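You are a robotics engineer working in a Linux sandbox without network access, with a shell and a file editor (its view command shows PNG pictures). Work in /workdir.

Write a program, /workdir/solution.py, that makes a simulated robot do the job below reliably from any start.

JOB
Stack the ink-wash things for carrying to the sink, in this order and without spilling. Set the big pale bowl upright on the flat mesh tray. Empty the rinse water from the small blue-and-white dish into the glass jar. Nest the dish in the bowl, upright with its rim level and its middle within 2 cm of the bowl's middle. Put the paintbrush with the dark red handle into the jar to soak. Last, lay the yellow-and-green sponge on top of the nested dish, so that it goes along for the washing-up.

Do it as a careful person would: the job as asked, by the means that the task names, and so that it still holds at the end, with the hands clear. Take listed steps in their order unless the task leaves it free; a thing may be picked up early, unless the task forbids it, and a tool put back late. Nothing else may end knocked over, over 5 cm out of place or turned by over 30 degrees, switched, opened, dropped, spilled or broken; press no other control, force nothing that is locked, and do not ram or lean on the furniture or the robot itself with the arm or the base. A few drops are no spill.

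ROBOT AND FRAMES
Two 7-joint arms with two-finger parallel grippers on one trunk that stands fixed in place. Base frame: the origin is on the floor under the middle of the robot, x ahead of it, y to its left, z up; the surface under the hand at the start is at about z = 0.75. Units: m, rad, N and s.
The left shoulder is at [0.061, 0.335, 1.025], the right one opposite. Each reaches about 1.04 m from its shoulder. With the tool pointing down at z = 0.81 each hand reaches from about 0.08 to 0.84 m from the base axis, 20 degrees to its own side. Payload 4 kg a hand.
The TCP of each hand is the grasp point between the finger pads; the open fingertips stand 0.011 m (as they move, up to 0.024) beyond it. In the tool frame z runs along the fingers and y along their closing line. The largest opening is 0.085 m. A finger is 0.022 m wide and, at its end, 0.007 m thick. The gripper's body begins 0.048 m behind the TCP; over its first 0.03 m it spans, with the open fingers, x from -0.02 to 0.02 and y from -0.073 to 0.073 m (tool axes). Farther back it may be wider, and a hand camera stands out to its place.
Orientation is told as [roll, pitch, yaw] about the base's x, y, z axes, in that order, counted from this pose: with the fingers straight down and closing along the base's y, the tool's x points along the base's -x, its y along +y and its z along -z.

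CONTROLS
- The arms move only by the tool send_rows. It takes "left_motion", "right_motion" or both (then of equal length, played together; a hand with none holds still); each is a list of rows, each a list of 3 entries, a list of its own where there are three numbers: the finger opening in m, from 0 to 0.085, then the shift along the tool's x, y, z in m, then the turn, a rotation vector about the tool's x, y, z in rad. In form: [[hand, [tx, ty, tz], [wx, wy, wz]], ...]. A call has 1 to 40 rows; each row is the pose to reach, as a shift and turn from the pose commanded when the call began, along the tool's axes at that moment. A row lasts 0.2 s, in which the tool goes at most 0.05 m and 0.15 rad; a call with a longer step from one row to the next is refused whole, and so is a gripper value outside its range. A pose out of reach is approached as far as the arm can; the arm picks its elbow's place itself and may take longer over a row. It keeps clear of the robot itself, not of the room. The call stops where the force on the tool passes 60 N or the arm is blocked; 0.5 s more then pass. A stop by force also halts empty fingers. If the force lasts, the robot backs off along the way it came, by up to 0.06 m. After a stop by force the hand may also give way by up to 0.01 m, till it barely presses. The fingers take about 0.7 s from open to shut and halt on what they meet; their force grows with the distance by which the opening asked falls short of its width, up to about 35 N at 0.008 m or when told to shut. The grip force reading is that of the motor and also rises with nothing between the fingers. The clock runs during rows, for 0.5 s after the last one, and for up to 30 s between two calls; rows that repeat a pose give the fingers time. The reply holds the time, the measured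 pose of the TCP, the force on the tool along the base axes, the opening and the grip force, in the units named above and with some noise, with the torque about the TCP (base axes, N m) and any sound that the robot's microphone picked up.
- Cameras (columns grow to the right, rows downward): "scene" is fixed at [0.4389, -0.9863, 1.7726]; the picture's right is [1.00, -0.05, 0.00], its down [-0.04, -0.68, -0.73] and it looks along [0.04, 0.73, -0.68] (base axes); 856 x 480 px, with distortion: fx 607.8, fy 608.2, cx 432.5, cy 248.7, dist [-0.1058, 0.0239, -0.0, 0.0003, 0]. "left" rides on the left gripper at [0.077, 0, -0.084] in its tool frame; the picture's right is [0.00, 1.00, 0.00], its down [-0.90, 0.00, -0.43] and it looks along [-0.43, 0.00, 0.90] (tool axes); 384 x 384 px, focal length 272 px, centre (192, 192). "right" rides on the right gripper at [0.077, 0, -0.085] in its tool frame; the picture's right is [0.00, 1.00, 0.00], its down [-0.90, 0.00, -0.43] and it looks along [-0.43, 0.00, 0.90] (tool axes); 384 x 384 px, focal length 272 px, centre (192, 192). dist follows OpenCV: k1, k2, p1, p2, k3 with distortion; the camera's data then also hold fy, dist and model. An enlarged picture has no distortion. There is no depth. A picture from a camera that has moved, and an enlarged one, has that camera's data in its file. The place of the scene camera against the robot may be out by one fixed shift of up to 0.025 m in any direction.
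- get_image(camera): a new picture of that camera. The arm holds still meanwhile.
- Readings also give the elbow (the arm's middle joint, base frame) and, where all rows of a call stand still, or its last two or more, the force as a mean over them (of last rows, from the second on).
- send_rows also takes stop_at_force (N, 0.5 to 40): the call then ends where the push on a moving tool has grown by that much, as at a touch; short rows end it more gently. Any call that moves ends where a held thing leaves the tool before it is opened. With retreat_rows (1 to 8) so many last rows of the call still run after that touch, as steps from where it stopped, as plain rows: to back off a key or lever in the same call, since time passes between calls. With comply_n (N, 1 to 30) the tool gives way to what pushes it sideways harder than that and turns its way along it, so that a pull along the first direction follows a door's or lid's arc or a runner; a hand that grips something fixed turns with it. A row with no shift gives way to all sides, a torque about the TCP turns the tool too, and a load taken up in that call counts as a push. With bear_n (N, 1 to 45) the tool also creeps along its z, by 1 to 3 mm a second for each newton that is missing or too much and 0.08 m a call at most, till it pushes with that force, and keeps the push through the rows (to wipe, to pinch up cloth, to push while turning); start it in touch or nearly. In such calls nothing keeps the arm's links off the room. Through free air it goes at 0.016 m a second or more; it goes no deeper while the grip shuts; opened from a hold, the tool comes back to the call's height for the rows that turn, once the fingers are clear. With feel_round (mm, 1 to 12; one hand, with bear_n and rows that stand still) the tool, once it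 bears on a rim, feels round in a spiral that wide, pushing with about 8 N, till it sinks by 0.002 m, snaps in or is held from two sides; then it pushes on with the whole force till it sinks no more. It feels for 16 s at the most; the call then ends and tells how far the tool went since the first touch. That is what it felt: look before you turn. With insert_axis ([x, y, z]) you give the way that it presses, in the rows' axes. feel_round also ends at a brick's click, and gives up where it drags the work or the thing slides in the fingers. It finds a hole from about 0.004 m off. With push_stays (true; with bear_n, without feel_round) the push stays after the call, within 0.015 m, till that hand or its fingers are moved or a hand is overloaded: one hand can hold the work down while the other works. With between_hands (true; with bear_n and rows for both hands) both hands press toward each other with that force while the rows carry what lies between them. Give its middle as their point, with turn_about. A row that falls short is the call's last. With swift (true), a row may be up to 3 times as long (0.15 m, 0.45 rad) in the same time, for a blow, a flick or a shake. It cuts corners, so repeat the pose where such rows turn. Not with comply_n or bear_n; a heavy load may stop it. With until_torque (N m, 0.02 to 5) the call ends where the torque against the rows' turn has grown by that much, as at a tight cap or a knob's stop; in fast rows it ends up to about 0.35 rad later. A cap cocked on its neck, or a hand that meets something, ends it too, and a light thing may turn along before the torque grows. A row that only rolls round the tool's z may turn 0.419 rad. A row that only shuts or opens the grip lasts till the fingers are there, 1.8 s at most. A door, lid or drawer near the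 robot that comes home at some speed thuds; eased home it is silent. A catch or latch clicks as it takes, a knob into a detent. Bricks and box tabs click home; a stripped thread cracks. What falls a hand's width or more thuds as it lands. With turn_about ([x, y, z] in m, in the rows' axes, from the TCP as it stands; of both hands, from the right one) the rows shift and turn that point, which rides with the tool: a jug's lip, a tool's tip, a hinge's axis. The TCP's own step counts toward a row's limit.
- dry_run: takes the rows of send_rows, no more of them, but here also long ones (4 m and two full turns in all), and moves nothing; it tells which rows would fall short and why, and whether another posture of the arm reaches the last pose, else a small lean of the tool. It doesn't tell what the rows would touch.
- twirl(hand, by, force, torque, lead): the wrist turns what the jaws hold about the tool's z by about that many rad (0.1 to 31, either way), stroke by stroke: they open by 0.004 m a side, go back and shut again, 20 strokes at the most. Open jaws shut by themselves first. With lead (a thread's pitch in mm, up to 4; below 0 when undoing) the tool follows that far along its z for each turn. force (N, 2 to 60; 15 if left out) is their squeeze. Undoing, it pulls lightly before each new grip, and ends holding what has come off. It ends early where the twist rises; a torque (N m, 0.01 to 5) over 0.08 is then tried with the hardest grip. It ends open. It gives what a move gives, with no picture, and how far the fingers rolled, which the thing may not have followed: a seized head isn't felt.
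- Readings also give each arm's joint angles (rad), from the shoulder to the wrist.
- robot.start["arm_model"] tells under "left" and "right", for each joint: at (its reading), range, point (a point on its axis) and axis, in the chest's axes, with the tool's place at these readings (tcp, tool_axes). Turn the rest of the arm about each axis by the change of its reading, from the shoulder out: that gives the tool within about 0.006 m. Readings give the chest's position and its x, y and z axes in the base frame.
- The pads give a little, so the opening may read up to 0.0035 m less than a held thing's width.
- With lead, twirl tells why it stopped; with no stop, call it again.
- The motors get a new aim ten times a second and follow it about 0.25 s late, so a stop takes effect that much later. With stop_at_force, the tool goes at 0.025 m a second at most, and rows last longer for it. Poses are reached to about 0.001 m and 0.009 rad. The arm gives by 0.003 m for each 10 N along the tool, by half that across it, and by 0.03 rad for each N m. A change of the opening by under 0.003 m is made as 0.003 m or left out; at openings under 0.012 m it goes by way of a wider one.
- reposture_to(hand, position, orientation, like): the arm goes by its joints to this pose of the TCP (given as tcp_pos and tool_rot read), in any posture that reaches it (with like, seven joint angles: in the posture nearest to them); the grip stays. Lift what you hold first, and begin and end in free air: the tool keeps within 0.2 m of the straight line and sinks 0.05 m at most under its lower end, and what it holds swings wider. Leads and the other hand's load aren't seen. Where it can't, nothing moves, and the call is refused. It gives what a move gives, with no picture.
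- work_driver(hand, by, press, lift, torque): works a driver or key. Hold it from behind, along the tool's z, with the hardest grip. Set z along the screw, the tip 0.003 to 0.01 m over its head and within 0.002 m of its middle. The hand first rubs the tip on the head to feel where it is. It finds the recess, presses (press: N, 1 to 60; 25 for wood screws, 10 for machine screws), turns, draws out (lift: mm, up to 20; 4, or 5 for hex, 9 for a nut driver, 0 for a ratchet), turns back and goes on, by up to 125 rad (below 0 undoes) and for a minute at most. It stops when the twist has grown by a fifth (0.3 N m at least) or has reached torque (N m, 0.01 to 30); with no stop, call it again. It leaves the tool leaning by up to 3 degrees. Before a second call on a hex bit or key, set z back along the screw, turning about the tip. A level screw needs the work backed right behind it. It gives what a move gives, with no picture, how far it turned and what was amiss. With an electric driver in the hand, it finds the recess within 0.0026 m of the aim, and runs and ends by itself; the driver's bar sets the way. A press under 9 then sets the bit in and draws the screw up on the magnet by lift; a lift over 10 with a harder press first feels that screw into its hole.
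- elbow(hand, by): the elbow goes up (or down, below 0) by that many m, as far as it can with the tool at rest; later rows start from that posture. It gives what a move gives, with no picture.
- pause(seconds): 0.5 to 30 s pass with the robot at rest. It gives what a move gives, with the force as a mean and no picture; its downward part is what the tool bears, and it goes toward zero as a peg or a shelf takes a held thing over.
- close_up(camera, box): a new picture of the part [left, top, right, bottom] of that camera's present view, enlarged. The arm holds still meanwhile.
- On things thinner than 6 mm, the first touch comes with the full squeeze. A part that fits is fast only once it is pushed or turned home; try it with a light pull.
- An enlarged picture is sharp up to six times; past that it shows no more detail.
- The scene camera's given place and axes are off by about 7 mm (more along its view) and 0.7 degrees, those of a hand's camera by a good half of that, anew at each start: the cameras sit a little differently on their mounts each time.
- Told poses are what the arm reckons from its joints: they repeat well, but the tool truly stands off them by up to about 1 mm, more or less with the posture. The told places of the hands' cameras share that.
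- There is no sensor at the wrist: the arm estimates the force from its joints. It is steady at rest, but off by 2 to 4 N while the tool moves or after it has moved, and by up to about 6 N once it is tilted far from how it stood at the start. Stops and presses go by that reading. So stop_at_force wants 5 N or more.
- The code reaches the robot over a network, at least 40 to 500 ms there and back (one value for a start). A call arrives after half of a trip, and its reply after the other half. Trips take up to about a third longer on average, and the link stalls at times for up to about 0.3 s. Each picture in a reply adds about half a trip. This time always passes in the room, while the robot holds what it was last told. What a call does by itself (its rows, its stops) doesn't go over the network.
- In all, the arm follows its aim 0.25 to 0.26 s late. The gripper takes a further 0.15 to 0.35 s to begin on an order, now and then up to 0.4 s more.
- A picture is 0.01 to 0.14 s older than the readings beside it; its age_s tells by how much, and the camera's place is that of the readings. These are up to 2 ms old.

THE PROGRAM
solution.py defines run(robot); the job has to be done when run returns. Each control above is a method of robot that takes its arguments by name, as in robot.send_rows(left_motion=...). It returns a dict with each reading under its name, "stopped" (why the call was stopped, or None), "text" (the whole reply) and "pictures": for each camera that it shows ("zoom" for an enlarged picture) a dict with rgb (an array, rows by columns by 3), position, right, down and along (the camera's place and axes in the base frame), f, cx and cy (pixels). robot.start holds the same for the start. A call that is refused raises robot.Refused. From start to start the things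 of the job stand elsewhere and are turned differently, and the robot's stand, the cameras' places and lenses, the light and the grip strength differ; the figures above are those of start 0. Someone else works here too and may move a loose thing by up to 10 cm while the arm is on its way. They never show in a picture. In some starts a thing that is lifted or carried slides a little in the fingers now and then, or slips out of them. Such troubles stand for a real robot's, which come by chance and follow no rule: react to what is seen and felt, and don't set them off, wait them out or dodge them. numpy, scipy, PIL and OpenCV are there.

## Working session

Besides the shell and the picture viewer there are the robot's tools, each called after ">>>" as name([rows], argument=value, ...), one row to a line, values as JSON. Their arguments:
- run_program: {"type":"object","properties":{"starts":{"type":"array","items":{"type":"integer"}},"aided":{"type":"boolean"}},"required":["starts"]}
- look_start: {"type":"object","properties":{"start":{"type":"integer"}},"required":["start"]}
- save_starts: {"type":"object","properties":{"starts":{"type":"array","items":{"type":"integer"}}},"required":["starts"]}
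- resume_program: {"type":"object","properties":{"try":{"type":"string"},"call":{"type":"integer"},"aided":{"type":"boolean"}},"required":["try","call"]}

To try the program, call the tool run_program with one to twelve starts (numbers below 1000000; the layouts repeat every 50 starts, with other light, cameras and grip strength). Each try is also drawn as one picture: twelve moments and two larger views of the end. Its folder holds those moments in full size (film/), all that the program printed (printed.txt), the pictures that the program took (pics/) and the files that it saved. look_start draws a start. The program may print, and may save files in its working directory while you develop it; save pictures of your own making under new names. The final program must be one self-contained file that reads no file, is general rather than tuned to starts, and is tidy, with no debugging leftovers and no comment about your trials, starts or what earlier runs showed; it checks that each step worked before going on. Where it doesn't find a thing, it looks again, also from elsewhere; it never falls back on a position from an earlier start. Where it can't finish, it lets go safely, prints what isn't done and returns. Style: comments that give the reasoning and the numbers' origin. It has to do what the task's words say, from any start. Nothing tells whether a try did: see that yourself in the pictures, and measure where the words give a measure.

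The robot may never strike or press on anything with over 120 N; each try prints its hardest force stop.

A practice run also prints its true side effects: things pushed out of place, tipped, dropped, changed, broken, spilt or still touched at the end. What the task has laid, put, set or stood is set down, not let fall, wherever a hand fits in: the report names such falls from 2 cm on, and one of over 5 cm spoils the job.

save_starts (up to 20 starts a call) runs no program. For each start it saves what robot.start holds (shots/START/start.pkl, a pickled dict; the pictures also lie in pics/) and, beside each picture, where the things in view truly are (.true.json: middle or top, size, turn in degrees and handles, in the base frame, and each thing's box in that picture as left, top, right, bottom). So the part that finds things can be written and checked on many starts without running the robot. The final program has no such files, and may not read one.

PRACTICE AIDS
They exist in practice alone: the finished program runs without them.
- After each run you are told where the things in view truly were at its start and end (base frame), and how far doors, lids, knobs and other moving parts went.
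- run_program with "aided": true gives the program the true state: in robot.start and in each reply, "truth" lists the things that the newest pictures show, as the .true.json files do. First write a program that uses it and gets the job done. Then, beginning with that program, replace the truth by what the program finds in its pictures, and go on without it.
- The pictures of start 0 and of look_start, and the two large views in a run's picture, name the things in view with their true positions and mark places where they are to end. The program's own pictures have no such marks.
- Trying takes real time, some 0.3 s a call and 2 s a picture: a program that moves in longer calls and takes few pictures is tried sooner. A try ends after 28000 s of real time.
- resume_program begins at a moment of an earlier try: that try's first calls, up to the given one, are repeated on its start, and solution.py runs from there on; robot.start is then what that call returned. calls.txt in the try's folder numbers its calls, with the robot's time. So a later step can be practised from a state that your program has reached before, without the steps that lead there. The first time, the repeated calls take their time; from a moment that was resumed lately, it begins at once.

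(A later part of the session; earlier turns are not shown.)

```bash
cd /workdir && ls && wc -l src/*.py dev/tail.py && cat build.sh && cat src/a_head.py
```

```text
build.sh
dev
pics
runs
shots
solution.py
src
start0
  163 src/a_head.py
  354 src/b_vision.py
  361 src/c_motion.py
  404 src/d_job.py
   83 dev/tail.py
 1365 total
#!/bin/bash
# ./build.sh [dev]
cd /workdir
cat src/a_head.py src/b_vision.py src/c_motion.py src/d_job.py > dev/plain.py
if [ "$1" = dev ]; then cat dev/plain.py dev/tail.py > solution.py; else cp dev/plain.py solution.py; fi
python -c "import ast,sys; ast.parse(open('solution.py').read())" && wc -l solution.py
"""Stack the ink-wash things for carrying to the sink.

1. The left hand sets the bowl on the mesh tray.
2. The right hand empties the dish into the jar.
3. The dish is nested in the bowl.
4. The right hand stands the brush in the jar.
5. The sponge is laid on the dish.

The tray lies on the robot's left, the dish and the sponge on its right, often further apart than
one arm reaches. So the right hand puts them down where the bowl stood, and the left hand takes
them from there.

Things are found by their outlines in the hand cameras' pictures. Each is measured again just
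before it is gripped, in the hand before it is put down, and where it lies after the hand has left.
Units are m, rad, N and s; places are in the base frame unless said otherwise.
"""
import itertools
from dataclasses import dataclass

import cv2
import numpy as np
from scipy.optimize import least_squares
from scipy.spatial.transform import Rotation

# ------------------------------------------------------------------------------------------------
# Measures. Those of the things were taken from close-up pictures; those of the robot come from
# its description and its arm model.
# ------------------------------------------------------------------------------------------------
TABLE = 0.75
BOWL_RADIUS, BOWL_HEIGHT, BOWL_FLOOR = 0.079, 0.051, 0.004
BOWL_WALL, BOWL_FLARE = 0.005, 0.2          # the wall's thickness, and how far it leans outward
TRAY_LENGTH, TRAY_WIDTH, TRAY_HEIGHT = 0.150, 0.090, 0.017
DISH_RADIUS, DISH_HEIGHT = 0.0375, 0.027
JAR_RIM, JAR_RADIUS, JAR_HEIGHT, JAR_FLOOR = 0.0327, 0.037, 0.095, 0.004
BRUSH_LENGTH, HANDLE_LENGTH, HANDLE_RADIUS = 0.190, 0.137, 0.004
SPONGE_LENGTH, SPONGE_WIDTH, SPONGE_HEIGHT = 0.090, 0.060, 0.032
# Outer walls from the rim down: radius, height above the rim.
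BOWL_PROFILE = np.array([(0.080, 0), (0.075, -0.025), (0.066, -0.042), (0.050, -BOWL_HEIGHT)])
DISH_PROFILE = np.array([(DISH_RADIUS, 0), (0.036, -0.009), (0.033, -0.019), (0.029, -0.024),
                         (0.022, -DISH_HEIGHT), (0, -DISH_HEIGHT)])

OPEN = 0.085
WRIST = 0.3095               # from the TCP back to the wrist's bending joint
UPPER_ARM, FOREARM = 0.4208, 0.3143
SHOULDER = {"left": np.array([0.06, 0.33, 1.025]), "right": np.array([0.06, -0.33, 1.025])}
FINGERS_DOWN = np.diag([-1.0, 1.0, -1.0])    # the tool's axes at roll = pitch = yaw = 0
ORIGIN = np.zeros(3)
X, Y, Z = np.eye(3)


class Trouble(Exception):
    """Something did not go as planned; the step may be tried again."""


def require(condition, complaint):
    if not condition:
        raise Trouble(complaint)


# ------------------------------------------------------------------------------------------------
# Geometry
# ------------------------------------------------------------------------------------------------
def turn(vector):
    return Rotation.from_rotvec(vector).as_matrix()


def turn_vector(matrix):
    return Rotation.from_matrix(matrix).as_rotvec()


def heading(angle):
    return np.array([np.cos(angle), np.sin(angle), 0.0])


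def bearing(vector):
    return np.arctan2(vector[1], vector[0])


def apart(a, b):
    """Distance seen from above."""
    return np.hypot(a[0] - b[0], a[1] - b[1])


def at_height(point, z):
    return np.array([point[0], point[1], z])


@dataclass
class Pose:
    """A place p and axes R (as columns). pose @ other chains them; pose(points) maps points."""
    p: np.ndarray
    R: np.ndarray

    def __call__(self, points):
        return points @ self.R.T + self.p

    def __matmul__(self, other):
        return Pose(self(other.p), self.R @ other.R)

    def inverse(self):
        return Pose(-self.R.T @ self.p, self.R.T)

    def nudged(self, step):
        """Shifted by step[:3] and turned by step[3:], along its own axes."""
        return self @ Pose(step[:3], turn(step[3:]))

    def step_to(self, other):
        change = self.inverse() @ other
        return np.r_[change.p, turn_vector(change.R)]

    def gap_to(self, other):
        """The distance and the angle between two poses."""
        return np.linalg.norm(self.step_to(other).reshape(2, 3), axis=1)

    def shifted(self, by):
        return Pose(self.p + by, self.R)

    def backed_off(self, by):
        return self.shifted(-by * self.R[:, 2])

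    @property
    def tilt(self):
        return np.arccos(np.clip(self.R[2, 2], -1, 1))


def level(point, yaw=0.0):
    return Pose(np.array(point, float), turn(yaw * Z))


def tool_axes(pitch, roll=0.0):
    """Fingers down and closing along y, with the camera on the side of +x; a pitch lifts the
    camera's side."""
    return turn(roll * X) @ turn(-pitch * Y) @ np.diag([1.0, -1.0, -1.0])


def turns(count):
    return np.linspace(0, 2 * np.pi, count, endpoint=False)


def box(x, y, z):
    return np.array(list(itertools.product(x, y, z)), float)


def revolved(profile):
    return np.array([radius * heading(a) + z * Z for radius, z in profile for a in turns(24)])


def finger_hulls(opening):
    """Convex parts of the fingers in the tool frame, a little too large. The tips stand 0.024
    beyond the TCP when shut and swing back to 0.011 on links 0.057 long."""
    inner = opening / 2 - 0.002
    tip = 0.026 - 0.057 + np.sqrt(0.057 ** 2 - (opening / 2 - 0.006) ** 2)
    root = box((-0.017, 0.017), (inner, inner + 0.026), (tip - 0.042,))
    pad = np.vstack([box((-0.013, 0.016), (inner, inner + 0.014), (tip,)), root])
    links = np.vstack([root, box((-0.022, 0.022), (0.0, 0.075), (-0.07,))])
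    return [part * (1, side, 1) for part in (pad, links) for side in (1, -1)]


# Points on the rest of the hand, in the tool frame: palm and wrist, camera, and the box opposite.
HAND_BODY = np.vstack([
    revolved([(0.046, -z) for z in (0.08, 0.13, 0.18, 0.24, 0.30)])[::2],
    box((0.06, 0.097), (-0.022, 0, 0.022), (-0.065, -0.11, -0.16)),
    box((-0.062,), (-0.028, 0, 0.028), (-0.072, -0.125))])
```

```bash
cd /workdir && cat src/b_vision.py
```

```text
# ------------------------------------------------------------------------------------------------
# Pictures
# ------------------------------------------------------------------------------------------------
def told_pose(picture):
    axes = np.column_stack([picture[name] for name in ("right", "down", "along")])
    return Pose(np.array(picture["position"]), turn(turn_vector(axes)))


class View:
    """A picture taken from `pose`. Its colours are given relative to that of the bare table,
    which undoes the camera's colour cast."""

    def __init__(self, picture, pose, table_colour):
        self.pose, self.focal = pose, picture["f"]
        self.centre = np.array([picture["cx"], picture["cy"]]) - 0.5   # pixel 0 spans 0 to 1
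        # The offset of 10 keeps the grain of dark parts from counting as colour.
        smooth = cv2.GaussianBlur(picture["rgb"].astype(np.float32), (0, 0), 0.6)
        self.rgb = (smooth + 10) / np.float32(table_colour + 10)
        self.free = np.pad(np.ones(np.subtract(smooth.shape[:2], 4), np.uint8), 2)

    def project(self, points):
        local = self.pose.inverse()(points)
        flat = local[..., :2] / np.maximum(local[..., 2:], 0.005)
        return np.clip(flat * self.focal + self.centre, -2e4, 2e4)

    def hide(self, hull):
        """Leave out the part of the picture that a convex body covers."""
        corners = cv2.convexHull(np.round(self.project(hull)).astype(np.int32))
        cv2.fillConvexPoly(self.free, corners, 0)
        cv2.polylines(self.free, [corners], True, 0, 3)

    def pixel_size(self, point):
        return np.linalg.norm(point - self.pose.p) / self.focal

    def sample(self, points):
        """The colours at a two-dimensional array of points, and which of them show."""
        pixels = self.project(points).astype(np.float32)
        colours = cv2.remap(self.rgb, pixels, None, cv2.INTER_LINEAR,
                            borderMode=cv2.BORDER_REPLICATE)
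        return colours, cv2.remap(self.free, pixels, None, cv2.INTER_NEAREST) > 0

    def freest_ray(self):
        """The direction to the middle of the widest free part of the picture."""
        room = cv2.distanceTransform(self.free, cv2.DIST_L2, 5)
        pixel = np.argwhere(room > 0.95 * room.max()).mean(0)[::-1]
        return self.pose.R @ np.append((pixel - self.centre) / self.focal, 1)


def plan_grid(area, z, step):
    """Points of the level plane z over area = (least x, greatest x, least y, greatest y)."""
    x, y = np.meshgrid(np.arange(area[0], area[1], step), np.arange(area[2], area[3], step),
                       indexing="ij")
    return np.dstack([x, y, np.full_like(x, z)])


def around(point, reach):
    return point[0] - reach, point[0] + reach, point[1] - reach, point[1] + reach


# ------------------------------------------------------------------------------------------------
# Outlines. A cue gets the colours inside, on and outside a supposed outline, and says how much
# they look like it; each is scaled so that a clear case gives 1 or more.
# ------------------------------------------------------------------------------------------------
def contrast(a, b):
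    return 2 * (a - b) / (a + b)


def brightness(colour):
    return (colour[..., 0] + colour[..., 1] + colour[..., 2]) / 3


def paleness(colour):
    """0 on the brown table and in its shadows, about 0.7 on white or grey."""
    return contrast(colour[..., 2], colour[..., 0])


def greenness(colour):
    """0 on the table, 0.3 on white, about 1 on the sponge's top."""
    return contrast(colour[..., 1], colour[..., 0])


def redness(colour):
    """About 0 on brown, white and grey, 0.8 on the brush's handle."""
    return contrast(colour[..., 0], colour[..., 1]) + contrast(colour[..., 2], colour[..., 1])


def unlikeness(a, b):
    return np.abs(contrast(brightness(a), brightness(b))) + np.abs(paleness(a) - paleness(b))


def pale_edge(inside, on, outside):
    return (contrast(inside[..., 2], outside[..., 2])
            + 0.5 * (paleness(inside) - paleness(outside))) / 0.45


def china_edge(inside, on, outside):
    """The dish's cream rim is paler than the table, and warmer than the blue-grey bowl."""
    warmer = np.minimum(contrast(inside[..., 0], outside[..., 0]), paleness(inside) - 0.1) / 0.2
    return np.maximum(pale_edge(inside, on, outside), warmer)


def pale_face(inside, on, outside):
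    return paleness(on) / 0.35


def black_edge(inside, on, outside):
    return contrast(brightness(outside), brightness(inside)) / 0.3


def dark_line(inside, on, outside):
    return contrast(np.minimum(brightness(inside), brightness(outside)), brightness(on)) / 0.2


def steel_line(inside, on, outside):
    """Steel is greyer than the table, whether it mirrors light or dark; a shadow is not. The
    mesh inside the tray's rim is partly steel too, but never as bright as a white card."""
    greyer = paleness(on) - paleness(outside)
    ridge = np.minimum(greyer, 0.5 * greyer + paleness(on) - paleness(inside))
    return np.minimum(ridge, 0.5 - contrast(brightness(inside), brightness(outside))) / 0.15


def green_edge(inside, on, outside):
    return (greenness(inside) - greenness(outside)) / 0.4


def red_line(inside, on, outside):
    """A dark red line on a plain ground. Purple pencils are bluer, and have gaudy neighbours."""
    ground = np.maximum(np.abs(redness(inside)), np.abs(redness(outside)))
    return np.minimum(redness(on) - ground, 0.8 - paleness(on)) / 0.3


def red_edge(inside, on, outside):
    return (redness(inside) - redness(outside)) / 0.3


def any_line(inside, on, outside):
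    return np.minimum(unlikeness(on, inside), unlikeness(on, outside)) / 0.3


@dataclass
class Stretch:
    """Points of an outline in the thing's own frame, with its directions there. Colours are
    compared `gap` to either side, or 1.2 pixels where that is more."""
    points: np.ndarray
    normals: np.ndarray     # outward
    tangents: np.ndarray
    cue: object
    gap: float
    exact: bool             # whether the cue peaks sharply enough to measure by


def ring(radius, count, cue, gap, exact=True):
    normals = np.array([heading(a) for a in turns(count)])
    return [Stretch(radius * normals, normals, np.cross(Z, normals), cue, gap, exact)]


def line(start, end, count, normal, cue, gap, exact=True):
    tangent = np.subtract(end, start) / np.linalg.norm(np.subtract(end, start))
    return [Stretch(np.linspace(start, end, count), np.tile(normal, (count, 1)),
                    np.tile(tangent, (count, 1)), cue, gap, exact)]


def rectangle(length, width, corner, cue, gap):
    a, b = length / 2, width / 2
    return [stretch for s in (1, -1) for stretch in
            line((corner - a, s * b, 0), (a - corner, s * b, 0), 18, s * Y, cue, gap)
            + line((s * a, corner - b, 0), (s * a, b - corner, 0), 12, s * X, cue, gap)]


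@dataclass(eq=False)
class Shape:
    """How a thing looks. Its frame lies in the middle of its outline, with z up."""
    name: str
    outline: list
    slack: float              # how far a true edge may lie off the ideal one
    hull: np.ndarray = None   # corners of a convex body that holds it
    height: float = 0.0       # of the outline above what the thing stands on
    floors: tuple = (TABLE,)  # what it may stand on during the job
    yaws: tuple = (0.0,)      # the turns to try in a search


BOWL_INSIDE = TABLE + TRAY_HEIGHT + BOWL_FLOOR
HANDLE_END, HANDLE_NECK = -BRUSH_LENGTH / 2, HANDLE_LENGTH - BRUSH_LENGTH / 2

# Bowl and dish are out of round by 1 mm and 0.5 mm. Blur makes them look 0.5 mm wider in radius,
# and the sponge 2 mm wider all round.
BOWL = Shape("bowl", ring(BOWL_RADIUS + 0.0005, 72, pale_edge, 0.001), 0.002,
             revolved(BOWL_PROFILE), BOWL_HEIGHT, (TABLE, TABLE + TRAY_HEIGHT))
DISH = Shape("dish", ring(DISH_RADIUS + 0.0005, 72, china_edge, 0.0007)
             + ring(DISH_RADIUS - 0.006, 24, pale_face, 0.001, exact=False), 0.0012,
             revolved(DISH_PROFILE), DISH_HEIGHT, (TABLE, BOWL_INSIDE))
JAR = Shape("jar", ring(JAR_RIM, 72, dark_line, 0.0025), 0.001,
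            revolved([(JAR_RADIUS, 0), (JAR_RADIUS, -JAR_HEIGHT)]), JAR_HEIGHT - 0.001)
TRAY = Shape("tray", rectangle(TRAY_LENGTH, TRAY_WIDTH, 0.006, steel_line, 0.003), 0.0015,
             box((-0.5, 0.5), (-0.5, 0.5), (-1, 0)) * (TRAY_LENGTH, TRAY_WIDTH, TRAY_HEIGHT),
             TRAY_HEIGHT - 0.001, yaws=turns(72)[:36])
SPONGE = Shape("sponge", rectangle(SPONGE_LENGTH + 0.004, SPONGE_WIDTH + 0.004, 0.01, green_edge,
                                   0.001), 0.0025,
               box((-0.5, 0.5), (-0.5, 0.5), (-0.94, 0.06))
               * (SPONGE_LENGTH, SPONGE_WIDTH, SPONGE_HEIGHT),
               0.94 * SPONGE_HEIGHT, (TABLE, BOWL_INSIDE + DISH_HEIGHT), turns(72)[:36])
# The brush's x points to the bristles: the handle, its two ends, then ferrule and bristles.
BRUSH = Shape("brush",
              line((HANDLE_END + 0.005) * X, (HANDLE_NECK - 0.005) * X, 28, Y, red_line, 0.007)
              + line((HANDLE_END, -0.001, 0), (HANDLE_END, 0.001, 0), 3, -X, red_edge, 0.002)
              + line((HANDLE_NECK, -0.001, 0), (HANDLE_NECK, 0.001, 0), 3, X, red_edge, 0.002)
              + line((HANDLE_NECK + 0.006) * X, (BRUSH_LENGTH / 2 - 0.005) * X, 12, Y, any_line,
                     0.010, exact=False), 0.0015,
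              box(np.linspace(-0.5, 0.5, 9) * BRUSH_LENGTH, (-0.006, 0.006), (-0.004, 0.004)),
              HANDLE_RADIUS, yaws=turns(90))
# The black pads of the open fingers as their own camera sees them, in the tool frame.
PADS = Shape("pads", [
    stretch for y in (0.0426, -0.0426) for stretch in
    line((-0.004, y, 0.011), (0.007, y, 0.011), 20, Z, black_edge, 0.001)
    + line((0.0135, y, 0.002), (0.0135, y, -0.012), 10, X, black_edge, 0.0015)
    + line((-0.0101, y, 0.004), (-0.0101, y, -0.012), 10, -X, black_edge, 0.0015)], 0.0006)


def search(view, shape, area, z):
    """Up to three likely level poses of a shape at height z with its middle in `area`."""
    step = 0.002
    border = int(np.linalg.norm(shape.hull[:, :2], axis=1).max() / step) + 3
    grid = plan_grid(np.add(area, step * border * np.array([-1, 1, -1, 1])), z, step)
    colours, seen = view.sample(grid)
    seen = cv2.erode(seen.astype(np.uint8), np.ones((5, 5), np.uint8)).astype(np.float32)
    rows, columns = seen.shape[0] - 2 * border, seen.shape[1] - 2 * border
    answers = {}

    def answer(stretch, normal):
        """The cue at every cell, for outlines that face this way (to the nearest 15 degrees)."""
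        key = stretch.cue, round(bearing(normal) / (np.pi / 12)) % 24
        if key not in answers:
            dx, dy, _ = heading(key[1] * np.pi / 12) * max(stretch.gap, 0.003) / step
            inside, outside = (
                cv2.warpAffine(colours, np.float32([[1, 0, s * dy], [0, 1, s * dx]]),
                               seen.shape[::-1], borderMode=cv2.BORDER_REPLICATE) for s in (1, -1))
            cue = np.clip(stretch.cue(inside, colours, outside), -0.3, 1)
            # A line may pass between two cells; each takes on most of its neighbours' answer.
            answers[key] = seen * (0.7 * cv2.dilate(cue, np.ones((3, 3), np.uint8)) + 0.3 * cue)
        return answers[key]

    best, best_yaw = np.zeros((2, rows, columns), np.float32)
    points = sum(len(stretch.points) for stretch in shape.outline)
    for yaw in shape.yaws:
        total, shown = np.zeros((2, rows, columns), np.float32)
        axes = turn(yaw * Z)
        for stretch in shape.outline:
            cells = np.round(stretch.points @ axes.T / step).astype(int) + border
            for (i, j, _), normal in zip(cells, stretch.normals @ axes.T):
                total += answer(stretch, normal)[i:i + rows, j:j + columns]
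                shown += seen[i:i + rows, j:j + columns]
        score = total / (0.75 * shown + 0.25 * points)     # a hidden part counts a little against
        best_yaw[score > best] = yaw
        best = np.maximum(best, score)
    poses = []
    while len(poses) < 3 and best.max() > 0.3:
        i, j = np.unravel_index(best.argmax(), best.shape)
        poses.append(level(grid[i + border, j + border], best_yaw[i, j]))
        cv2.circle(best, (int(j), int(i)), int(0.025 / step), 0, -1)
    return poses


@dataclass
class Sighting:
    pose: Pose
    match: float      # the share of the outline in view that looks as it should
    shown: float      # the share of the outline that is in view

    @property
    def worth(self):
        return self.match * (0.4 + 0.6 * self.shown)


def trace(view, stretch, pose, reach):
    """Look along each normal, up to `reach` either way, for where the cue peaks. Gives the
    peaks' offsets, their strengths, and which points are in view."""
    pixel = view.pixel_size(pose.p)
    step = min(0.0005, pixel / 2)
    gap = int(round(max(stretch.gap, 1.2 * pixel) / step))
    span = int(reach / step) + 1
    offsets = step * np.arange(-span - gap, span + gap + 1)
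    points = stretch.points[:, None] + offsets[:, None] * stretch.normals[:, None]
    sideways = stretch.tangents[:, None] * min(0.001, pixel)
    samples = [view.sample(pose(points + side * sideways)) for side in (-1, 0, 1)]
    colours, seen = sum(colours for colours, _ in samples) / 3, samples[1][1]
    cue = stretch.cue(colours[:, :-2 * gap], colours[:, gap:-gap], colours[:, 2 * gap:])
    usable = seen[:, :-2 * gap] & seen[:, 2 * gap:]
    cue, offsets = np.where(usable, cue, -1), offsets[gap:-gap]
    # Of two like peaks the nearer wins; its place is the middle of its upper part.
    peak = (cue * (1 - 0.3 * (offsets / reach) ** 2)).argmax(1)
    strength = cue[np.arange(len(cue)), peak]
    close = np.abs(np.arange(len(offsets)) - peak[:, None]) <= gap + 1
    weight = np.maximum(cue - 0.6 * strength[:, None], 1e-6) * close
    return weight @ offsets / weight.sum(1), strength, usable[:, span]


# How far a fit may expect a pose to differ from its guess: along x, y, z, and turned about them.
# One view tells little of height and tilt; two views from different places tell all.
ONE_VIEW = np.array([0.02, 0.02, 0.004, 0, 0, 0.3])
TWO_VIEWS = np.array([0.02, 0.02, 0.02, 0.2, 0.2, 0.3])
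IN_PLACE = np.array([0.005, 0.005, 0, 0, 0, 0.03])


def fit(views, shape, guess, freedom, reaches=(0.007, 0.004, 0.003)):
    """Move a guessed pose till the shape's outline lies on the edges in the views."""
    free = freedom > 0
    scaled = np.zeros(free.sum())

    def pose_at(values):
        step = np.zeros(6)
        step[free] = values * freedom[free]
        return guess.nudged(step)

    for reach in reaches:
        pose, edges = pose_at(scaled), []
        for view, stretch in itertools.product(views, shape.outline):
            offset, strength, seen = trace(view, stretch, pose, reach)
            use = seen & (strength > 0.3)
            if stretch.exact and use.any():
                points = stretch.points[use]
                found = view.project(pose(points + offset[use, None] * stretch.normals[use]))
                along = view.project(pose(points + 0.001 * stretch.tangents[use]))
                along = along - view.project(pose(points))
                across = along[:, ::-1] * (1, -1) / (np.linalg.norm(along, axis=1)[:, None] + 1e-9)
                weight = np.minimum(strength[use], 1) * view.pixel_size(pose.p) / shape.slack
                edges.append((view, points, found, across * weight[:, None]))

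        def misfit(values):
            pose = pose_at(values)
            gaps = [((view.project(pose(points)) - found) * across).sum(1)
                    for view, points, found, across in edges]
            return np.concatenate(gaps + [values / 2])

        scaled = least_squares(misfit, scaled, loss="cauchy", max_nfev=15).x

    pose, good, shown = pose_at(scaled), [], []
    for view, stretch in itertools.product(views, shape.outline):
        offset, strength, seen = trace(view, stretch, pose, 0.004)
        slack = max(shape.slack, 0.7 * view.pixel_size(pose.p)) if stretch.exact else np.inf
        good.extend(seen * np.clip(strength, 0, 1) * (np.abs(offset) < slack))
        shown.extend(seen)
    return Sighting(pose, sum(good) / max(sum(shown), 1), float(np.mean(shown)))


def best_of(sightings):
    return max(sightings, key=lambda sighting: sighting.worth, default=Sighting(None, 0.0, 0.0))


def spot(view, shape, area):
    """The best sighting of a thing that stands level somewhere in `area`."""
    return best_of(fit([view], shape, pose, ONE_VIEW) for floor in shape.floors
                   for pose in search(view, shape, area, floor + shape.height))
```

```bash
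cd /workdir && cat src/c_motion.py
```

```text
# ------------------------------------------------------------------------------------------------
# Room to move: the arm's joints, and what stands on the table
# ------------------------------------------------------------------------------------------------
def arm_posture(side, tool):
    """The seven joint angles for a pose of the tool, with the elbow up."""
    span = tool(-WRIST * Z) - SHOULDER[side]
    length, way, fingers = np.linalg.norm(span), bearing(span), tool.R[:, 2]

    def corner(a, b):
        return np.arccos(np.clip((a * a + length ** 2 - b * b) / (2 * a * length), -1, 1))

    def angle(a, b, about):
        return np.arctan2(np.linalg.det([a, b, about]), a @ b)

    upper = np.arcsin(span[2] / length) + corner(UPPER_ARM, FOREARM)
    lower = np.arcsin(span[2] / length) - corner(FOREARM, UPPER_ARM)
    forearm = np.cos(lower) * heading(way) + np.sin(lower) * Z
    hinge = np.cross(forearm, fingers)
    sense = 1 if side == "left" else -1       # the arms' turning joints count opposite ways
    return np.array([-sense * way, np.pi / 2 - upper, 0, upper - lower,
                     sense * angle(heading(way + np.pi / 2), hinge, forearm),
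                     np.arccos(np.clip(forearm @ fingers, -1, 1)),
                     sense * angle(hinge, -tool.R[:, 1], fingers)])


def strain(side, tool):
    """How awkward a pose is for the arm: 0 well inside its range, about 1 at an end of it, and
    far more beyond. Each margin is divided by as much of it as is comfortable."""
    joints, wrist = arm_posture(side, tool), tool(-WRIST * Z)
    length = np.linalg.norm(wrist - SHOULDER[side])
    margins = np.array([
        (UPPER_ARM + FOREARM - 0.002 - length) / 0.05,
        (length - 0.25) / 0.08,                       # the elbow bends by 2.53 at most
        (joints[1] + 0.5) / 0.7,                      # an upright upper arm lets the shoulder spin
        (joints[5] - 0.1) / 0.6,                      # a straight wrist does the same to the hand
        (2.0 - joints[5]) / 0.3,
        (2.4 - abs(joints[4])) / 0.9,
        (2.9 - abs(joints[6])) / 1.0,
        (min(apart(point, post) for point in (wrist, tool.p)      # the trunk and the arms' feet
             for post in (ORIGIN, *SHOULDER.values())) - 0.13) / 0.08])
    return (np.maximum(1 - margins, 0) ** 2).sum() + 30 * np.maximum(-margins, 0).sum()


# Bottles and boxes stand along the table's far edge, and a higher table on the robot's right.
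CLUTTER = [box((0.97, 1.2), (-1, 1), (0.90,)), box((0.45, 1.2), (-1, -0.48), (0.88,))]
# Cards, pens and a sketchbook up to 0.021 thick lie about. Whatever travels passes over them.
CRUISE = TABLE + 0.03


class Terrain:
    """A map of the heights of the things that the hand must not touch."""
    CELL = 0.005

    def __init__(self, hulls):
        self.tops = {0: np.zeros((240, 400), np.float32)}     # by how far the things are widened
        for hull in sorted(CLUTTER + hulls, key=lambda hull: hull[:, 2].max()):
            corners = cv2.convexHull(self.cells(hull)[:, ::-1].astype(np.int32))
            cv2.fillConvexPoly(self.tops[0], corners, float(hull[:, 2].max()))

    def cells(self, points):
        cells = np.round((points[:, :2] - (0, -1)) / self.CELL).astype(int)
        return np.clip(cells, 0, np.subtract(self.tops[0].shape, 1))

    def depth(self, points, margin):
        """How far the points have to rise to pass everything within `margin` of them."""
        if margin not in self.tops:
            size = 2 * round(margin / self.CELL) + 1
            disc = cv2.getStructuringElement(cv2.MORPH_ELLIPSE, (size, size))
            self.tops[margin] = cv2.dilate(self.tops[0], disc)
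        tops = self.tops[margin][tuple(self.cells(points).T)]
        return (tops + min(margin, 0.015) - points[:, 2]).max()

    def crowding(self, points):
        """A cost on the scale of `strain` for coming near things."""
        return sum(cost * (self.depth(points, margin) > 0)
                   for margin, cost in ((0.005, 4), (0.015, 1.5), (0.03, 0.5), (0.05, 0.2)))


# ------------------------------------------------------------------------------------------------
# Grips
# ------------------------------------------------------------------------------------------------
@dataclass(eq=False)
class Grip:
    """A way to hold a thing. In the thing's frame the fingers close along y."""
    shape: Shape
    poses: list         # of (cost, pose of the tool in the thing's frame)
    like_turns: int     # how many turns of the thing about its z serve equally well
    ready: float        # the opening on the way in and out
    shut: float         # the opening asked for to hold it
    least: float        # the opening reads more than this while it is held
    slide: tuple        # how it can shift in the fingers, as the freedom of a fit


def grip_pose(point, pitch, roll=0.0, depth=0.0):
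    return Pose(np.array(point, float), tool_axes(pitch, roll)).backed_off(-depth)


# The bowl is too wide for the hand, so its wall is pinched, with the pads along the wall's slope.
BOWL_GRIP = Grip(BOWL, [
    (4 * pitch ** 2, grip_pose(s * (BOWL_RADIUS - BOWL_WALL / 2) * Y, pitch, -s * BOWL_FLARE, 0.007))
    for s in (1, -1) for pitch in (0, 0.25)],
    24, 0.035, 0.0, 0.002, (0.002, 0.002, 0.008, 0.03, 0.15, 0))
# The dish is taken across, with its rim on the middle of the pads.
DISH_GRIP = Grip(DISH, [
    (4 * (pitch - 0.25) ** 2, grip_pose(-0.004 * Z, pitch)) for pitch in (0.1, 0.25, 0.4)],
    24, OPEN, 0.06, 0.068, (0.008, 0.001, 0.008, 0.02, 0.15, 0))
# For pouring the hand starts leaning back, so that it ends above the level and clear of the table.
POURING_GRIP = Grip(DISH, [(0, grip_pose(-0.004 * Z, 0.45))],
                    24, OPEN, 0.06, 0.068, DISH_GRIP.slide)
# The brush is pinched with the very tips, 0.055 from its end, so that the fingers stay above the
# jar. The camera on the bristles' side sees both ends of the handle. A roll lifts one fingertip
# off the table, so it is only for a brush that is otherwise out of reach.
BRUSH_GRIP = Grip(BRUSH, [
    (3 * (pitch - 0.25) ** 2 + 20 * roll ** 2 + 20 * abs(x + 0.04),
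     grip_pose(x * X, pitch, roll, -0.022))
    for x in (-0.04, -0.06, -0.02) for pitch in (-0.25, 0, 0.25, 0.45)
    for roll in np.arange(-0.44, 0.45, 0.04)],
    1, 0.03, 0.0, 0.003, (0.01, 0.001, 0.002, 0, 0.15, 0.02))
# The sponge is squashed by a fifth of its width, which takes about 7 N.
SPONGE_GRIP = Grip(SPONGE, [
    (2 * (pitch - 0.2) ** 2 + 10 * roll ** 2, grip_pose((0.015 * abs(roll) - 0.006) * Z, pitch, roll))
    for pitch in (-0.4, -0.2, 0, 0.2, 0.4, 0.55) for roll in np.arange(-0.4, 0.41, 0.1)],
    2, OPEN, 0.046, 0.0475, (0.01, 0.003, 0.008, 0.15, 0.15, 0.05))


# ------------------------------------------------------------------------------------------------
# A hand
# ------------------------------------------------------------------------------------------------
# Paces, as the longest shift and turn of a row (0.2 s).
BRISK, CAREFUL, BRIMFUL, FEELING = (0.045, 0.11), (0.025, 0.09), (0.012, 0.05), (0.004, 0.02)
TOUCH = 5     # the least stop force that the noise of the force reading allows


class Hand:
    """One arm with its gripper and camera."""

    def __init__(self, robot, side):
        self.robot, self.side = robot, side
        self.read(robot.start)
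        self.asked = OPEN
        self.grip = self.in_hand = None      # how it holds a thing, and its pose in the tool frame
        self.avoid = []                      # poses that the arm has failed to reach
        picture = robot.start["pictures"][side]
        self.told_mount = self.mount = self.pose.inverse() @ told_pose(picture)
        self.table_colour = np.median(picture["rgb"], axis=(0, 1))
        self.sight = self.view(picture)      # the latest view, for the part of it that is free
        # At rest it stands high up, in front of its own shoulder and out of the other's way.
        outward = np.sign(SHOULDER[side][1])
        self.resting = Pose(np.array([0.46, 0.47 * outward, 1.03]), tool_axes(0.1))

    def read(self, reply):
        axes = Rotation.from_euler("xyz", reply[f"{self.side}_tool_rot"]).as_matrix()
        self.pose = Pose(np.array(reply[f"{self.side}_tcp_pos"]), axes @ FINGERS_DOWN)
        self.opening = reply[f"{self.side}_opening"]
        self.joints = np.array(reply[f"{self.side}_joint angles"])

    @property
    def load(self):
        """The pose of the held thing."""
        return self.pose @ self.in_hand

    def holding_at(self, poses):
        """The poses of the tool that put the held thing at these poses."""
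        return [pose @ self.in_hand.inverse() for pose in poses]

    def points(self, opening):
        """Points on the hand and its load, in the tool frame."""
        load = [self.in_hand(self.grip.shape.hull)] if self.grip else []
        return np.vstack([HAND_BODY, *finger_hulls(opening), *load])

    # Seeing

    def snap(self):
        return self.robot.get_image(camera=self.side)["pictures"][self.side]

    def view(self, picture):
        """The view in a picture, without the fingers. The picture's own data say best where the
        tool stood, since the arm still settles a little after a move."""
        self.pose = told_pose(picture) @ self.told_mount.inverse()
        view = View(picture, self.pose @ self.mount, self.table_colour)
        for hull in finger_hulls(self.opening):
            view.hide(self.pose(hull))
        return view

    def look(self):
        """A new view. A held thing is measured in it, and then left out of it."""
        self.sight = view = self.view(self.snap())
        if self.grip:
            shape, slide = self.grip.shape, np.array(self.grip.slide)
            found = best_of(fit([view], shape, self.load.nudged(step * slide), slide,
                                (0.012, 0.006, 0.003))
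                            for step in np.vstack([np.zeros(6), -np.eye(6)[[2, 4]], np.eye(6)[4]]))
            # The sponge gives too much for the opening alone to tell.
            self.check_hold(shape is SPONGE and found.match > 0.5)
            if found.match > 0.5:
                self.in_hand = self.pose.inverse() @ found.pose
            view.hide(self.load(shape.hull))
        return view

    def calibrate(self, pictures):
        """Learn the table's colour and the camera's true place from pictures of the table."""
        self.table_colour = np.median([picture["rgb"][:192] for picture in pictures], axis=(0, 1, 2))
        # The camera sits some 4 mm off its told place. The open fingers show by how much: they
        # stay put in all pictures, while the mean blurs whatever lies behind them.
        mean = dict(pictures[0], rgb=np.mean([picture["rgb"] for picture in pictures], axis=0))
        view = View(mean, self.told_mount, self.table_colour)
        for shift in itertools.product((0, -0.006, 0.006), repeat=3):
            found = fit([view], PADS, level(shift), np.array([0.01, 0.01, 0.01, 0, 0, 0]),
                        (0.008, 0.006, 0.004, 0.002))
            if found.match > 0.75:
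                self.mount = found.pose.inverse() @ self.told_mount
                return
        raise Trouble(f"the {self.side} camera does not see its fingers clearly")

    def would_see(self, tool, points):
        """The share of the points that would be in view with the tool at another pose."""
        same_view = self.sight.pose @ (tool @ self.mount).inverse()
        return self.sight.sample(same_view(points)[None])[1].mean()

    # Choosing

    def choose(self, options, terrain, opening):
        """The index of the best option. Each is a cost and the poses that the tool has to take."""
        points, costs = self.points(opening), []
        for cost, poses in options:
            cost += max(strain(self.side, pose) for pose in poses)
            if cost < min(costs, default=np.inf):
                cost += max(terrain.crowding(pose(points))
                            + 4 * (pose(HAND_BODY)[:, 2].min() < CRUISE) for pose in poses)
                cost += 0.1 * abs(arm_posture(self.side, poses[0])[6] - self.joints[6])
                cost += 2 * sum((pose.gap_to(bad) < (0.04, 0.4)).all()
                                for pose in poses for bad in self.avoid)
            costs.append(cost)
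        require(min(costs) < 20, f"the {self.side} hand cannot get there")
        return int(np.argmin(costs))

    def viewpoints(self, point, height, terrain, spread=0.0):
        """Two poses, `spread` apart, from which the camera sees a point from about that height,
        in the freest part of its picture. A load stays level; an empty hand looks straight down,
        or aslant where the arm is too short for that."""
        if self.grip:
            ray = self.mount.R @ self.sight.pose.R.T @ self.sight.freest_ray()
            axes, slants = self.in_hand.R.T, (0,)
        else:
            axes, slants = tool_axes(0.28), (0, 0.2, 0.4)
            ray = axes.T @ -Z
        outward = heading(bearing(point - SHOULDER[self.side]))
        options = []
        for yaw, slant, extra in itertools.product(turns(24), slants, (0, 0.05)):
            R = turn(slant * np.cross(outward, Z)) @ turn(yaw * Z) @ axes
            tool = Pose(point - R @ (self.mount.p + ray * (height + extra) / -(axes @ ray)[2]), R)
            options.append((3 * slant + 10 * extra,
                            [tool.shifted(s * spread / 2 * R[:, 1]) for s in (-1, 1)]))
        return options[self.choose(options, terrain, self.asked)][1]

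    # Moving

    def rows(self, poses):
        steps = [self.pose.step_to(pose) for pose in poses]
        return {f"{self.side}_motion": [[self.asked, step[:3].tolist(), step[3:].tolist()]
                                        for step in steps]}

    def check_reach(self, poses):
        """Ask the robot, before a move that must not end halfway."""
        if "fall short" in self.robot.dry_run(**self.rows(poses))["text"]:
            self.avoid.append(poses[0])
            raise Trouble(f"the {self.side} arm would fall short")

    def check_hold(self, seen=False):
        if self.grip and self.opening < self.grip.least and not seen:
            raise Slipped(self)

    def follow(self, poses, pace, **stops):
        """Move through the poses, starting and ending gently. Says whether a touch ended it."""

        def efforts(path):
            return np.cumsum([0] + [max(*a.gap_to(b) / pace, 1e-6)
                                    for a, b in itertools.pairwise(path)])

        # Easing takes half as many rows again, so 25 rows' worth fit into a call of 40.
        goal, calls = poses[-1], int(efforts([self.pose] + poses)[-1] / 23) + 1
        for calls_left in range(calls, 0, -1):
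            path = [self.pose] + poses
            effort = efforts(path)
            share = min(effort[-1] / calls_left, 25)
            u = np.linspace(0, 1, int(1.5 * share) + 3)[1:]
            marks = np.interp(share * u * u * (3 - 2 * u), effort, range(len(path)))
            stages = []
            for mark in [*marks, marks[-1]]:
                i = min(int(mark), len(path) - 2)
                stages.append(path[i].nudged((mark - i) * path[i].step_to(path[i + 1])))
            reply = self.robot.send_rows(**self.rows(stages), **stops)
            self.read(reply)
            if reply["stopped"]:
                if self.grip:
                    self.look()
                require(stops, f"the {self.side} hand was stopped: {reply['stopped']}")
                return True
            poses = poses[int(marks[-1]):] or [goal]
        if (self.pose.gap_to(goal) > (0.008, 0.05)).any():
            self.avoid.append(goal)
            raise Trouble(f"the {self.side} arm fell short")
        return False

    def travel(self, goal, terrain, pace=BRISK):
        """Go to a pose, over whatever is in the way but no higher. A level load stays level."""
        pivot = self.in_hand if self.grip else level(ORIGIN)
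        start, end = self.pose @ pivot, goal @ pivot
        change = end.R @ start.R.T
        yaw = np.arctan2(change[1, 0] - change[0, 1], change[0, 0] + change[1, 1])
        lean = turn_vector(turn(-yaw * Z) @ change)
        # The hand turns the short or the long way round, as its last joint allows, and may bend
        # its way toward the middle of the arm's range.
        middle = (start.p + end.p) / 2 - SHOULDER[self.side]
        inward = 0.5 * heading(bearing(middle)) - at_height(middle, 0)
        routes = []
        for way, bend in itertools.product((yaw, yaw - 2 * np.pi * np.sign(yaw)), (0, 0.3, 0.7)):
            route = [Pose(start.p + u * (end.p - start.p) + 4 * u * (1 - u) * bend * inward,
                          turn(u * way * Z) @ turn(u * lean) @ start.R) @ pivot.inverse()
                     for u in np.linspace(0, 1, 31)]
            cost = max(strain(self.side, pose) for pose in route) + bend + 0.1 * abs(way)
            routes.append((cost, route))
        route = min(routes, key=lambda option: option[0])[1]
        # A load is kept low, in case it slips; an empty hand can afford a wider berth.
        points = self.points(max(self.asked, self.opening))
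        need = np.array([max(terrain.depth(pose(points), 0.03 if self.grip else 0.06),
                             CRUISE - pose(points)[:, 2].min(), 0) for pose in route])
        order = np.arange(len(route))
        lift = (need - 0.02 * np.abs(order - order[:, None])).max(1)
        self.follow([pose.shifted(up * Z) for pose, up in zip(route, lift)] + [goal], pace)

    def swing_to(self, pose):
        """Go by the joints to a pose high above the table, into the posture that `strain` reckons
        with. Rows let the shoulder and the last joint wind up toward their ends."""
        self.read(self.robot.reposture_to(
            hand=self.side, position=pose.p.tolist(), like=arm_posture(self.side, pose).tolist(),
            orientation=Rotation.from_matrix(pose.R @ FINGERS_DOWN).as_euler("xyz").tolist()))

    def rest(self, terrain):
        if self.pose.gap_to(self.resting)[0] > 0.02:
            self.travel(self.resting, terrain)
            if np.abs(self.joints - arm_posture(self.side, self.pose)).max() > 1:
                self.swing_to(self.resting)

    def set_fingers(self, opening):
        self.asked = opening
        self.read(self.robot.send_rows(**self.rows([self.pose] * 3)))

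    def let_go(self):
        grip, self.grip = self.grip, None
        self.set_fingers(grip.ready)
        self.follow([self.pose.backed_off(0.06)], CAREFUL)
        self.asked = OPEN


class Slipped(Trouble):
    def __init__(self, hand):
        super().__init__(f"the {hand.grip.shape.name} is not in the {hand.side} hand")
        self.hand = hand
```

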